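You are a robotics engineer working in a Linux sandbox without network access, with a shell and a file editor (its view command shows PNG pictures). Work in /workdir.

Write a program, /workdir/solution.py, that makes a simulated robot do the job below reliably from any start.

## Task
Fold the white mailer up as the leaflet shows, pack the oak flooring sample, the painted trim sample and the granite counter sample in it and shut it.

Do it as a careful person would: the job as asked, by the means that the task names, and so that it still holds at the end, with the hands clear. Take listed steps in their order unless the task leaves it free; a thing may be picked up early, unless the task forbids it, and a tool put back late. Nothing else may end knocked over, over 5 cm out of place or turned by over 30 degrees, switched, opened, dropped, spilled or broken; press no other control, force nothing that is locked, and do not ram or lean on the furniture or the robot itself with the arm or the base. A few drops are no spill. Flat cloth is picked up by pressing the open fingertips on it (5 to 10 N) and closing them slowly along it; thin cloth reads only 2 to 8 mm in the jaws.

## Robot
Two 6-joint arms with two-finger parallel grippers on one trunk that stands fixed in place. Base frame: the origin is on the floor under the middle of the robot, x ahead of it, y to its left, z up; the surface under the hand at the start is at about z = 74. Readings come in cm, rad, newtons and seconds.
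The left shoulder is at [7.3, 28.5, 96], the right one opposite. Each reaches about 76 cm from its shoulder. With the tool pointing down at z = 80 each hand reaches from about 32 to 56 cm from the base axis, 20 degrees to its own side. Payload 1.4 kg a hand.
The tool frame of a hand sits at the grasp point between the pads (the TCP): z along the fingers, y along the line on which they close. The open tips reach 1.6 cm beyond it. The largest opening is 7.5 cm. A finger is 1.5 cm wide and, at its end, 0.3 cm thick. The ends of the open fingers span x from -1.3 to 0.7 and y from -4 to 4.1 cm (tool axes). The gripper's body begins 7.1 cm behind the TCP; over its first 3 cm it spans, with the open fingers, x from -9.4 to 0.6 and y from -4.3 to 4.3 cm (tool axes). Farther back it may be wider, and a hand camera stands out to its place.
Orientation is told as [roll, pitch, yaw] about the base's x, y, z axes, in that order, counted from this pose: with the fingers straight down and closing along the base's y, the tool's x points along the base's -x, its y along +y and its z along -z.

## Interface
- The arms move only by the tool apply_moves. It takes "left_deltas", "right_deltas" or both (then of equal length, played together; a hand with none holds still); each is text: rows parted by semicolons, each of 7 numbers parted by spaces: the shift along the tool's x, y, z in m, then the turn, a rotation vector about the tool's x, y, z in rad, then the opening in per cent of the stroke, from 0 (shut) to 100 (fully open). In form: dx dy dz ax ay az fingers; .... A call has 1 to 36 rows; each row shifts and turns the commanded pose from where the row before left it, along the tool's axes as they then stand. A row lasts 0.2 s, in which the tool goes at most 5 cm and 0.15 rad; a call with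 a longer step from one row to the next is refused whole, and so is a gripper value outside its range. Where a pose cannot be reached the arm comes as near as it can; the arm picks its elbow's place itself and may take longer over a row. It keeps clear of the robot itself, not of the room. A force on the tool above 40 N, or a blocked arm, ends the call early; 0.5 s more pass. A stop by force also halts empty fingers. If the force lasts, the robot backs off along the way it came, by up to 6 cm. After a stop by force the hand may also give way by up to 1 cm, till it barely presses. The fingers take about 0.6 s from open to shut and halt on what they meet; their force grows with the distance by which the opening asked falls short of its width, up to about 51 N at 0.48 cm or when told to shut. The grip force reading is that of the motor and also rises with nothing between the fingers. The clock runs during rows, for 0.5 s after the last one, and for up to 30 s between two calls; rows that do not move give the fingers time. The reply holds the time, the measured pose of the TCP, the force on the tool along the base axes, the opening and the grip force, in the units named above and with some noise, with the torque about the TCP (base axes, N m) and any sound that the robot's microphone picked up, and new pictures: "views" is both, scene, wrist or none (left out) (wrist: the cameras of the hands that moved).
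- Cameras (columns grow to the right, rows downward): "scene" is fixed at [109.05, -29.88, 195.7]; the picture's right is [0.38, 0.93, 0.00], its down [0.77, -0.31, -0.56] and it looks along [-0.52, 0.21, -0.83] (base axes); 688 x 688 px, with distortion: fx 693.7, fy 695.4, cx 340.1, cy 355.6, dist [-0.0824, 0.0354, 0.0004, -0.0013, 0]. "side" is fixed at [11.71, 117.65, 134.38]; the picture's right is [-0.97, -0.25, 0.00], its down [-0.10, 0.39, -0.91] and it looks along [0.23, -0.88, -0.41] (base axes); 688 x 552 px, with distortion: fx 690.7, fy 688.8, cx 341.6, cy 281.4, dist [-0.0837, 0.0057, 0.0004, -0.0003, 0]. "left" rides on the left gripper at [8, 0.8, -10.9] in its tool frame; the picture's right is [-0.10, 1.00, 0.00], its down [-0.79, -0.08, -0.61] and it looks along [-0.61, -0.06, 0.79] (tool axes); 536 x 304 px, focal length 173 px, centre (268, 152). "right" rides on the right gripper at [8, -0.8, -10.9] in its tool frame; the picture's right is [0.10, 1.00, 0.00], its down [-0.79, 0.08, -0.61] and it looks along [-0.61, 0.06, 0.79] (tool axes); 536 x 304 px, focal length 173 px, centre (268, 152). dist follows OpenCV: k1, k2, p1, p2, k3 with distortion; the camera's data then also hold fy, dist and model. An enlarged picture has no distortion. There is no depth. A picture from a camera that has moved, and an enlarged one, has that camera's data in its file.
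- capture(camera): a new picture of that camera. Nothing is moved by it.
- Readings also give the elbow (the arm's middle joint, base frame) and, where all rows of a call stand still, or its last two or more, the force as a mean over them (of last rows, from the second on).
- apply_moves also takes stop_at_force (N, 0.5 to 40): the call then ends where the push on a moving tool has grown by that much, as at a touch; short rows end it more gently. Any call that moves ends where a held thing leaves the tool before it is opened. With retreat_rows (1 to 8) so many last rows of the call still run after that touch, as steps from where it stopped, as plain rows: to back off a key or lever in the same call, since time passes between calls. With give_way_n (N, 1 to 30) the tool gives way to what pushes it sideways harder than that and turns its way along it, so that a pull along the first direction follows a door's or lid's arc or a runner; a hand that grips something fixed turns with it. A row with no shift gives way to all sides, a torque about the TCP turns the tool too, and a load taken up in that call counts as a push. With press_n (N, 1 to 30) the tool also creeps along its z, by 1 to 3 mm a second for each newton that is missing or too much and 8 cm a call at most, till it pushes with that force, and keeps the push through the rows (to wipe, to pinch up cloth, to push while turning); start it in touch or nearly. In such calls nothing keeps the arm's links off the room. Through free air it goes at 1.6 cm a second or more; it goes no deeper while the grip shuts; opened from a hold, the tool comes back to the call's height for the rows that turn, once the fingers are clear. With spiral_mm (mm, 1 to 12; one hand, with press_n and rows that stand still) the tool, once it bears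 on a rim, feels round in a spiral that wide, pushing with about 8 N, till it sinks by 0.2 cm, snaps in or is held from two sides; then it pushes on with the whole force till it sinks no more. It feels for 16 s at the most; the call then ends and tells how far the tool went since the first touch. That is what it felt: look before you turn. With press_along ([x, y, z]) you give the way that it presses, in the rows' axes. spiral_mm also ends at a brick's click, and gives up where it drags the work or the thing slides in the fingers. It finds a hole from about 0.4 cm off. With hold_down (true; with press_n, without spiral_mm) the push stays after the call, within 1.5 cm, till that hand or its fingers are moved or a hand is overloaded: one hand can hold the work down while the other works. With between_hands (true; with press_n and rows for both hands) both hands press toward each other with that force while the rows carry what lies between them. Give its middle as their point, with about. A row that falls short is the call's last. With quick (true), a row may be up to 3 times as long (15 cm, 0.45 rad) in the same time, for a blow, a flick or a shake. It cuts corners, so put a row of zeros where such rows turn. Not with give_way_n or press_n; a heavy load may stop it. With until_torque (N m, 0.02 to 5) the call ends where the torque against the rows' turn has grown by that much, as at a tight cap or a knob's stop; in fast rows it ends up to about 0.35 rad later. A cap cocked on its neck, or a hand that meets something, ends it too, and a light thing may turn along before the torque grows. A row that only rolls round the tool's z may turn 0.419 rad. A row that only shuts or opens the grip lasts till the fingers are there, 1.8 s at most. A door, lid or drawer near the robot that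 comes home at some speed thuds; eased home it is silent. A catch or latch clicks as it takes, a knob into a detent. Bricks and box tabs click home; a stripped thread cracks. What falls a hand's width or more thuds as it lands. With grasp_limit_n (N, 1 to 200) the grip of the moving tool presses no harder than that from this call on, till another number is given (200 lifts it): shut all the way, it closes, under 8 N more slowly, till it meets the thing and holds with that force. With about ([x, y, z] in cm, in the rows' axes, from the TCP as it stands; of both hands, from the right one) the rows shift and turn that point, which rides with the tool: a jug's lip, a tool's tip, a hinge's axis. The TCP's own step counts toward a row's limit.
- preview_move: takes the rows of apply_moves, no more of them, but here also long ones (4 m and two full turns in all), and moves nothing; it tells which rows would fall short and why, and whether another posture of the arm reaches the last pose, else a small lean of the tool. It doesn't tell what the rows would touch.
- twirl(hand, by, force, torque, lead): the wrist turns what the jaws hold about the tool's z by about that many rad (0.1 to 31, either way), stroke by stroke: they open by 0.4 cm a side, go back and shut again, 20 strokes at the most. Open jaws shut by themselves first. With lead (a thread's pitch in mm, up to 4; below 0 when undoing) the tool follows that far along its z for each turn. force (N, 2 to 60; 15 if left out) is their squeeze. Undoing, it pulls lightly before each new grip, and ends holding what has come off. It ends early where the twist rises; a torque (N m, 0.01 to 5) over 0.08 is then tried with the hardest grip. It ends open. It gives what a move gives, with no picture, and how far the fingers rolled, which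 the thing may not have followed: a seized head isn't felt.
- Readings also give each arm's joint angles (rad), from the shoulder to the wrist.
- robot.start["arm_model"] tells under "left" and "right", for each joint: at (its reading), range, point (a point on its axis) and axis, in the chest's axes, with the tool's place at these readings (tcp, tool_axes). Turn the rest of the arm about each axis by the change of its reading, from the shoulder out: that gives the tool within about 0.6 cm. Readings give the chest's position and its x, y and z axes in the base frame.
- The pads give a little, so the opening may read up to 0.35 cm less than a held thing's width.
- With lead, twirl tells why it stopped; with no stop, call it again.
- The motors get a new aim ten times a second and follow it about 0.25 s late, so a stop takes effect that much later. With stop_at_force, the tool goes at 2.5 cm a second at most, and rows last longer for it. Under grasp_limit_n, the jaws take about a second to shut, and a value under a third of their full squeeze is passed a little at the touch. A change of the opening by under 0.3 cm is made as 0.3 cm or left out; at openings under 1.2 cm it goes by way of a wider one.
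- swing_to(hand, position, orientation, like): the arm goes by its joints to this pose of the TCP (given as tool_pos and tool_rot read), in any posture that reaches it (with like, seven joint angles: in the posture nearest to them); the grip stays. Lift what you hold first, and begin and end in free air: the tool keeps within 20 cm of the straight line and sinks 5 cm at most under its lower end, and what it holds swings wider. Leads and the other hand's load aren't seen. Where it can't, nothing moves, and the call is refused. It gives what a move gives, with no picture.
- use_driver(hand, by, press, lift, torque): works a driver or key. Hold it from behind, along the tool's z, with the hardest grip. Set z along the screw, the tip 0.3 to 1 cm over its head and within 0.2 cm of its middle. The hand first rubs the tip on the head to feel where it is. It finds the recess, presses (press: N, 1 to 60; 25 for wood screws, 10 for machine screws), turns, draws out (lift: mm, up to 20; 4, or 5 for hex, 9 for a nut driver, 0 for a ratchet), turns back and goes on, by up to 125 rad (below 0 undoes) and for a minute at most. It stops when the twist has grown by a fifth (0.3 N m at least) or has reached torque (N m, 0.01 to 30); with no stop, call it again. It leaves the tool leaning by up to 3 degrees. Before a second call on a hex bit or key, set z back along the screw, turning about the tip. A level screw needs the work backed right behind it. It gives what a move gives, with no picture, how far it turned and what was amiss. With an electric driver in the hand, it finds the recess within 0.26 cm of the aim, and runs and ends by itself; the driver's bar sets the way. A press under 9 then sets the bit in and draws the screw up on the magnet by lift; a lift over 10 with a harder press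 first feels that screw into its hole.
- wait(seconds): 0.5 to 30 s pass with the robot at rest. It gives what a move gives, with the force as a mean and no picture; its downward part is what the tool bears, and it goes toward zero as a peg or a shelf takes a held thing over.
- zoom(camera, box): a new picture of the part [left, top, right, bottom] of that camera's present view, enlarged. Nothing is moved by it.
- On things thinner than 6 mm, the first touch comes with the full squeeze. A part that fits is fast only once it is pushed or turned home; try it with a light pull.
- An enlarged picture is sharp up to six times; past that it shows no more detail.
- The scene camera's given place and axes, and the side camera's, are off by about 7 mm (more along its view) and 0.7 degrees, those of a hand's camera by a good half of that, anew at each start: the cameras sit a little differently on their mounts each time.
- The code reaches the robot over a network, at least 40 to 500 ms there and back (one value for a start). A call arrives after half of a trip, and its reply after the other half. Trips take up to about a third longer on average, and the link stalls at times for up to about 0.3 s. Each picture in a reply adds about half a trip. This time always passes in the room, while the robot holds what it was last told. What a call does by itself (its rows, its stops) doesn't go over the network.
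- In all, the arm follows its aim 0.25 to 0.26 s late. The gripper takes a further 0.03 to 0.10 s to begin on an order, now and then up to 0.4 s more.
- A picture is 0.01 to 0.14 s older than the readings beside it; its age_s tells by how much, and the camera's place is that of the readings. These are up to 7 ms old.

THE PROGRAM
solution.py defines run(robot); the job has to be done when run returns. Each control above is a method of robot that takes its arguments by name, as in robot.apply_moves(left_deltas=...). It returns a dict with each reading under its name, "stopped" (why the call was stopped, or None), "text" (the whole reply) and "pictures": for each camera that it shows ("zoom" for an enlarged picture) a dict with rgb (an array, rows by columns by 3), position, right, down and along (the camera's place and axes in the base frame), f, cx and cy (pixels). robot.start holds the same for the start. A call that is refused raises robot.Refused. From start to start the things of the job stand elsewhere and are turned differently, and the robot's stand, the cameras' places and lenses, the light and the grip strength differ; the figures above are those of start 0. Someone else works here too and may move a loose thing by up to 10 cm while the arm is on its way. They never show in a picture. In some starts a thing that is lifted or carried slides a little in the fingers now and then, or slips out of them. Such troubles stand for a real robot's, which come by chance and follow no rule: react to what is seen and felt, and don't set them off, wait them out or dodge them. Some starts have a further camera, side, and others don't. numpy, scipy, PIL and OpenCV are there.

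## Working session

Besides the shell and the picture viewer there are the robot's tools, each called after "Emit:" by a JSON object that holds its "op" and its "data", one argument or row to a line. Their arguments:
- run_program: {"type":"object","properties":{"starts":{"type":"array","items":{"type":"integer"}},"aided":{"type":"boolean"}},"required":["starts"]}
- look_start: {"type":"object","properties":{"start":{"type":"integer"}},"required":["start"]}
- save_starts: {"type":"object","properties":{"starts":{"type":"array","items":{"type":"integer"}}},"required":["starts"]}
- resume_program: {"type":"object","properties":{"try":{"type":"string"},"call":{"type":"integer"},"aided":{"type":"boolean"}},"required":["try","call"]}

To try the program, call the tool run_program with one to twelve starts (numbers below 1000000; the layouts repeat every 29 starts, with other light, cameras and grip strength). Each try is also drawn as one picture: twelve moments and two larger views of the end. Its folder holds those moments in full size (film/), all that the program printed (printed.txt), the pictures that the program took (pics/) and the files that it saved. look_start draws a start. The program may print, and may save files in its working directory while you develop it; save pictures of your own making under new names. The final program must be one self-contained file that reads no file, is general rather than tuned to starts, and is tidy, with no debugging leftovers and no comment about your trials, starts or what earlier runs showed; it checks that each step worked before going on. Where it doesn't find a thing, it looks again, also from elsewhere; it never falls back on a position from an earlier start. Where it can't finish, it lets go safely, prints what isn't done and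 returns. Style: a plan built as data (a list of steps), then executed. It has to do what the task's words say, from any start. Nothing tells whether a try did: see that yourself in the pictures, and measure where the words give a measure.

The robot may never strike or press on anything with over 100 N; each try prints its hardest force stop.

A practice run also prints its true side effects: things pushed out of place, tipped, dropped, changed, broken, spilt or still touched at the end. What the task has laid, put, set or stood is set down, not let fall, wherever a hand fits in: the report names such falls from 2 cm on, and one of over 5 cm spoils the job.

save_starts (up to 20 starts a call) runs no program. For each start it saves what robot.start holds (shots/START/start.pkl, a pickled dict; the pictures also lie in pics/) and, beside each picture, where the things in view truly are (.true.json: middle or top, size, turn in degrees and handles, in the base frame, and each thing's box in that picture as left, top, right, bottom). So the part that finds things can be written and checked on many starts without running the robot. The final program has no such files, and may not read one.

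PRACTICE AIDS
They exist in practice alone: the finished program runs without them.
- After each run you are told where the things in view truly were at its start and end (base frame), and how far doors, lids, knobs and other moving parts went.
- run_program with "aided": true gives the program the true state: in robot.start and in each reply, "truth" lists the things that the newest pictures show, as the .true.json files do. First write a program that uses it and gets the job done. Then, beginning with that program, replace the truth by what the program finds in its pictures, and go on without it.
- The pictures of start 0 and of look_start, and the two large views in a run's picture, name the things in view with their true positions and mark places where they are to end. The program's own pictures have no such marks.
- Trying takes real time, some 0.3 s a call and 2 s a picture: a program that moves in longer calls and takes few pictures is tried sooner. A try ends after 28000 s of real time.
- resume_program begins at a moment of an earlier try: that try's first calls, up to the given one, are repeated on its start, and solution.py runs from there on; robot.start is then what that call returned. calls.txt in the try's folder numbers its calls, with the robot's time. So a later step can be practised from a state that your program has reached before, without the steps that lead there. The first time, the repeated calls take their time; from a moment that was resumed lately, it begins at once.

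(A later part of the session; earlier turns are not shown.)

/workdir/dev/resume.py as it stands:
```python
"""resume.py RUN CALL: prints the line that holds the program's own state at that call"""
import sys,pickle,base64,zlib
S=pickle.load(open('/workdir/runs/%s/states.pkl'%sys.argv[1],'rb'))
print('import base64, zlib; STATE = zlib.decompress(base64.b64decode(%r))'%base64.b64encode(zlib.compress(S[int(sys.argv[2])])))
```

```bash
cd /workdir/dev; cat src/45_samples.py
```

```text
# ---------------------------------------------------------------- room to work in, and the samples

Grip = namedtuple("Grip", "side place lean bank", defaults=[0])
Grip.__doc__ = """A hand across a sample; the place is that of a mailer whose floor the sample would lie on, lengthwise.

The hand leans along the sample, and banks away from the lid.
"""
PACKING_LEANS, ALL_LEANS = (25, 32, 40), (12, 0, 25, 32, 40, -8, -16, -25)
# The fingers' turns for hooking a sample, by lean and roll, and how much worse than the others each one bites.
HOOKS = [(tool(0, lean) @ about(Z, roll), drawback) for lean, roll, drawback in (
    (20, 0, 0), (32, 0, 0), (40, 0, 0), (47, 0, 0), (-10, 60, 0), (-30, 60, 0), (50, 30, 1), (52, 70, 3.5))]


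def rim_points(name, place):
    """Points round a sample at a place."""
    outline = placed(sample_outline(name), place)
    return np.vstack(np.linspace(outline, np.roll(outline, 1, 0), 5, endpoint=False))


def cells_at(cells, points):
    rows, columns = (np.clip(np.round((points[..., n] - GRID[0, 0, n]) / CELL), 0, cells.shape[n] - 1).astype(int) for n in (0, 1))
    return cells[rows, columns]


def room_in(cells):
    """For each cell, the distance to the nearest one that is not free; below 0 within those."""
    inside, outside = (cv2.distanceTransform(np.uint8(part), cv2.DIST_L2, 5) for part in (cells, ~cells))
    return CELL * (inside - outside)


def way(start, end, count):
    """Places from one to another that keep a blank's far end back as long as they can."""
    places, shares = np.linspace(start, end, count), np.linspace(0, 1, count)
    places[:, 0] = start[0] + (end[0] - start[0]) * (shares ** 2 if end[0] > start[0] else 1 - (1 - shares) ** 2)
    return places


def strokes(name):
    """Straight pushes on a sample's sides, in its own frame: the fingertip's two ends, and the sample's places cm by cm."""
    for turn, (depth, span) in zip((0, 90, 180, 270), [SAMPLES[name][:2], SAMPLES[name][1::-1]] * 2):
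        for offset, veer, _ in corners(np.linspace(2 - span / 2, span / 2 - 2, 3), (-25, 0, 25), 0):
            point, start = placed([(-depth / 2, offset), (-depth / 2 - 1.6, offset)], (0, 0, turn))
            step, places = placed(X, (0, 0, turn + veer)), [np.zeros(3)]
            while len(places) < 8 and abs(places[-1][2] - veer) < 35:
                lever = vec(*(point - places[-1][:2]), 0)
                spin = cross(lever, (*step, 0)) / (np.hypot(depth, span) ** 2 / 13 + lever @ lever)
                point = point + step
                places.append(places[-1] + (*step, 0) - cross(spin, lever) + np.degrees(spin))
                if len(places) > 3:
                    yield (start, start + len(places) * step), np.array(places)


class Tidier(Hands):
    """Chooses where to work, and handles the samples."""

    def __init__(self, robot):
        super().__init__(robot)
        self.table = self.work = self.bench = None
        self.way_back, self.over_box = [], False

    def choose_places(self):
        """Finds the things, and a place for the folding where both arms reach well and the blank lies on bare table."""
        def cost(place):
            return (np.maximum(0, 1 - cells_at(room, placed(rim, place))).sum() / 2
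                    + abs(place[0] - 36.5) + abs(place[1]) / 2 + abs(place[2]) / 2)

        self.locate(*SAMPLES)
        self.table = self.eyes.free_table()
        room, rim = room_in(self.table), MARK_POINT[MARK_POINT[:, 0] > -7]
        self.work = min(corners(np.arange(34.5, 41.1, 0.5), np.arange(-14, 15), (-8, -4, 0, 4, 8)), key=cost)
        require(cells_at(room, placed(rim, self.work)).min() > -4, "the table has no room for the blank where both arms reach")
        self.bench = vec(max(38, self.work[0] + 1), self.work[1] / 2, 0)

    def needed_room(self):
        """The cells that the blank passes over, and those beside it that the hands need."""
        beside = vec((-13, 27), (11, 27), (11, -27), (-13, -27))
        return (footprint([placed(panel.outline, place) for panel in PANELS.values()
                           for place in (*way(self.eyes.place, self.work, 6), self.bench)], 1.5)
                | footprint([placed(beside, place) for place in (self.work, self.bench)])
                | (np.abs(GRID[..., 1] - self.bench[1]) < 20))

    def side_of(self, place):
        return LEFT if place[1] > self.bench[1] else RIGHT

    def bare_table(self, name):
        """The cells that are free for a sample."""
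        return self.table & ~footprint([self.eyes.outline(other) for other in self.eyes.samples if other != name], 1)

    def grip_key(self, grip, height, gap=FULL_GAP, **more):
        at = (grip.bank / 10, 0, 0.25 + 0.55 * abs(sin(grip.lean)) + 2.7 * sin(grip.bank) + height)
        return self.key(grip.side, at, about(Y, -grip.bank) @ tool(-90, grip.lean), gap, place=grip.place, **more)

    def ease_at(self, name, side, key):
        """The room that a hand has at a key by a sample, with the mailer and the other samples round it."""
        others = [np.c_[rim_points(other, place), np.full(20, TABLE + THICKNESS)]
                  for other, place in self.eyes.samples.items() if other != name]
        rims = self.eyes.rims()
        return min(self.ease(side, key, key._replace(position=key.position + 6 * Z)),
                   clearance(key, rims[rims[:, 2] > TABLE + 1.2]) - 1.5, *(clearance(key, points) - 0.4 for points in others))

    def best_grip(self, name, place, leans):
        """The easiest grip on a sample at a place, with the first of the leans that leaves room enough; or None."""
        side = self.side_of(place)
        grips = [Grip(side, vec(*place[:2], wrapped(place[2] + turn - 90 * side) + 90 * side), lean)
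                 for lean in leans for turn in (90, -90)]
        eases = [min(1, self.ease_at(name, side, self.grip_key(grip, 0))) for grip in grips]
        return grips[np.argmax(eases)] if max(eases) > 0 else None

    def parking(self, name, grip, keep_out):
        """The grip with which to put a sample down, near by, where it is out of the way and easy to pack."""
        arm, room = self.arms[grip.side], room_in(self.bare_table(name) & ~keep_out)
        places = corners(np.arange(28, 58, 1.5), grip.side * np.arange(22, 58, 1.5), np.arange(-30, 151, 30) * grip.side)
        rooms = np.array([cells_at(room, placed(rim_points(name, (0, 0, 90)), place)).min() for place in places])
        costs = (np.linalg.norm(places[:, :2] - grip.place[:2], axis=1) + np.abs(places[:, 2] - grip.place[2]) / 20
                 + 12 * np.maximum(0, 2.5 - rooms) + np.maximum(0, np.linalg.norm(places[:, :2] - arm.base[:2], axis=1) - 44))
        for place in places[np.argsort(costs)[:300]]:
            goal = grip._replace(place=place)
            if self.ease_at(name, goal.side, self.grip_key(goal, 0)) > 0.3 and self.best_grip(name, place + (0, 0, 90), PACKING_LEANS[:1]):
                return goal
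        raise Trouble("there is no room for the " + name)

    def find_sample(self, name, around=13):
        """Looks for a sample where it should be, or else all over the table; tells whether the first look found it."""
        self.eyes.look(name, around)
        found = self.eyes.find_again(name, around)
        if not found:
            self.locate(name)
        return found

    def travel_over_table(self, side, key):
        """Takes one hand to a key beside the mailer, round its standing parts."""
        if self.eyes.rims()[:, 2].max() > TABLE + 9:
            self.rest(10)
        self.travel({side: key}, 7)

    def approach(self, name, side, key):
        """Brings a hand to a key over a sample; tells whether that still lies where it was seen."""
        before = self.eyes.samples[name]
        self.travel_over_table(side, key)
        if not self.find_sample(name):
            self.travel_over_table(side, key)
        return np.linalg.norm((self.eyes.samples[name] - before) * (1, 1, 0.125)) < 2.5

    def hover(self, name, *choices):
        """Brings a hand over a sample, with one of the first choice of leans that allows a grip; gives the grip or None."""
        def choose():
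            return next(filter(None, (self.best_grip(name, self.eyes.samples[name], leans) for leans in choices)), None)

        for _ in range(4):
            grip, before = choose(), self.eyes.samples[name]
            if grip is None:
                return None
            if self.approach(name, grip.side, self.grip_key(grip, 6)):
                return grip._replace(place=grip.place + self.eyes.samples[name] - before)
        raise Trouble("the %s does not stay where it is seen" % name)

    def grasp(self, name, grip):
        self.move(grip.side, self.grip_key(grip, 3), self.grip_key(grip, 0, pace=1.2), *[self.grip_key(grip, 0, 0)] * 3, grasp_limit_n=60)
        self.check_load(name, grip.side)
        self.way_back = [(grip.side, self.arms[grip.side].key)]

    def check_load(self, name, side):
        require(abs(self.arms[side].gap - SAMPLES[name].width) < 0.7, "the %s is not in the jaws" % name)

    def convey(self, name, side, *keys):
        self.move(side, *keys, carrying=True)
        self.check_load(name, side)
        self.way_back += [(side, key) for key in keys]

    def skim(self, grip, goal):
        """Keys that take a sample to above another place, just high enough to clear the others.

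        Where the straight way brings the hand near the robot's beam, it goes outward first, or turns late or early.
        """
        shares = np.linspace(0, 1, 3 + int(apart(grip.place, goal.place) / 3))[:, None]
        paths = [[self.grip_key(grip._replace(place=place), 2.3, 0) for place in grip.place + (goal.place - grip.place) * shares ** powers]
                 for powers in vec((1, 1, 1), (1, 1, 2.5), (0.4, 1, 1), (0.4, 1, 2), (1, 1, 0.45))]
        return [self.grip_key(grip, 2.3, 0, pace=1.2), *max(paths, key=lambda path: min(1.8, self.ease(grip.side, *path[1:-1])))]

    def set_down(self, name, grip, height, gap):
        """Lowers the sample till it bears on what is at that height, and opens the jaws."""
        low = self.grip_key(grip, height, 0, pace=0.6)
        self.convey(name, grip.side, self.grip_key(grip, height + 1, 0, pace=1.8))
        for force in (3, 6):
            self.convey(name, grip.side, low, low._replace(push=-force * Z))
            rest = (self.arms[grip.side].pose()[0] - low.position)[2]
            if rest < 0.5:
                break
        require(height + rest < 4.8, "the %s does not go down" % name)
        self.way_back = []
        self.move(grip.side, *[self.grip_key(grip, height + max(0, rest), gap)] * 4)

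    def put_back(self):
        """Takes a sample that is still in the jaws back to where it came from."""
        keys, self.way_back = self.way_back, []
        if keys and self.arms[keys[0][0]].gap > 4:
            self.move(keys[0][0], *(key._replace(pace=1.5) for _, key in keys[::-1]))
            self.over_box = False

    def hook_key(self, side, point, hook, height=0, **more):
        """The key with the fingertips at a point of the table, leaning on the line from the shoulder."""
        heading = np.degrees(np.arctan2(*(point - self.arms[side].base[:2])[::-1]))
        return self.key(side, (0, 0, 0.4 + height), hook, place=(*point, heading), **more)

    def best_stroke(self, name, side):
        """The push within reach that takes a sample over bare table farthest toward where it is easily gripped."""
        def cost(start, path):
            places = [vec(*placed(on, place), place[2] + on[2]) for on in path[2:]]
            room = min(cells_at(rooms, placed(start, place)), *(cells_at(rooms, rim_points(name, on)).min() for on in places))
            away = places[-1][:2] - self.arms[side].base[:2]
            askew = abs(placed(Y, (0, 0, places[-1][2])) @ unit(away))
            return abs(np.linalg.norm(away) - 42) + 2 * askew + 2 * max(0, 0.5 - room)

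        place = self.eyes.samples[name]
        rooms = room_in(self.bare_table(name) & ~footprint([placed(panel.outline, self.eyes.place) for panel in PANELS.values()]))
        pushes = [(cost(ends[0], path), ends, path[-1]) for ends, path in strokes(name)]
        choices = [(price + drawback, ends, hook, goal) for price, ends, goal in pushes for hook, drawback in HOOKS]
        for _, ends, hook, goal in sorted(choices, key=lambda choice: choice[0])[:len(choices) // 2]:
            keys = [self.hook_key(side, end, hook) for end in placed(ends, place)]
            if self.ease(side, *keys) > -0.4 and min(self.ease_at(name, side, key) for key in keys) > -0.4:
                return ends, hook, goal
        raise Trouble("the %s is out of reach" % name)

    def nudge(self, name):
        """Hooks the shut fingers behind a sample that no grip reaches, and pushes it some way along the table."""
        def key(point, height=0, **more):
            return self.hook_key(side, point, hook, height, **more)

        def drawn_back(point):
            high = key(point, 2, gap=FULL_GAP)
            return high._replace(position=high.position - 8 * high.turn[:, 2])

        side = self.side_of(self.eyes.samples[name])
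        ends, hook, goal = self.best_stroke(name, side)
        if self.approach(name, side, drawn_back(placed(ends[0], self.eyes.samples[name]))):
            place = self.eyes.samples[name]
            start, end = placed(ends, place)
            self.move(side, key(start, 3.5), key(start, pace=0.9),
                      *(key(point, push=-2.5 * Z, pace=0.9) for point in (start, start, start, end, end)),
                      key(end), key(end, 4), drawn_back(end))
            self.eyes.samples[name] = vec(*placed(goal, place), place[2] + goal[2])
            self.find_sample(name)
            require(apart(self.eyes.samples[name], place) > 1.5, "the %s does not follow the fingers" % name)

    def shift(self, name, keep_out):
        """Brings a sample nearer, or parks it outside of some cells."""
        grip = self.hover(name, ALL_LEANS)
        if grip is None:
            return self.nudge(name)
        goal = self.parking(name, grip, keep_out)
        self.grasp(name, grip)
        self.convey(name, grip.side, *self.skim(grip, goal))
        self.set_down(name, goal, 0, FULL_GAP)
        self.move(grip.side, self.grip_key(goal, 6, pace=2))
        self.eyes.samples[name] = goal.place + (0, 0, 90)
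        self.find_sample(name)

    def make_room(self):
        """Parks the samples that lie in the way, the nearest first, and those that would be hard to pack."""
        keep_out = self.needed_room()
        for _ in range(12):
            awkward = [name for name, place in self.eyes.samples.items()
                       if cells_at(keep_out, rim_points(name, place)).any() or not self.best_grip(name, place, PACKING_LEANS)]
            if not awkward:
                return
            self.shift(min(awkward, key=lambda name: self.eyes.samples[name][0]), keep_out)
        raise Trouble("the %s is still in the way" % awkward[0])
```

```bash
cd /workdir/dev; ls src; wc -l src/*; cat build.sh
```

```text
10_model.py
20_arm.py
25_view.py
30_eyes.py
40_hands.py
45_samples.py
50_steps.py
60_plan.py
   138 src/10_model.py
   204 src/20_arm.py
   229 src/25_view.py
   291 src/30_eyes.py
   211 src/40_hands.py
   269 src/45_samples.py
   509 src/50_steps.py
    47 src/60_plan.py
  1898 total
#!/bin/bash
# usage: build.sh final | build.sh ['python lines appended to the dev build']
cd /workdir/dev
if [ "$1" = final ]; then cat src/*.py > ../solution.py; else (cat src/*.py exp/head.py; [ -n "$RES" ] && python3 resume.py ${RES/:/ }; echo "$1") > ../solution.py; fi
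python3 -m py_compile ../solution.py && wc -l ../solution.py
045 (87,89,91,100-108): 8/12; fails 87 pack fell short, 91 roll fell short, 108 no click, 106 layout19
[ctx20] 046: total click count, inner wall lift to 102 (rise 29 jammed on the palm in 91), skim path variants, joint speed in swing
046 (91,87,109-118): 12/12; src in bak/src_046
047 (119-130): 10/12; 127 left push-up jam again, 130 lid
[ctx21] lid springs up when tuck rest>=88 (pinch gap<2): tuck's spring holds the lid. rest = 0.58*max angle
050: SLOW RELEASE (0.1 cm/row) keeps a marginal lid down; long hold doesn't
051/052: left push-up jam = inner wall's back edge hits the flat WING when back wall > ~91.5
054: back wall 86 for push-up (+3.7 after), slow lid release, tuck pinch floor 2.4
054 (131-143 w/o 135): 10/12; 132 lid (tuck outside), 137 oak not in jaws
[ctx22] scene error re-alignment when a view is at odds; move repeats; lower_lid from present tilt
```

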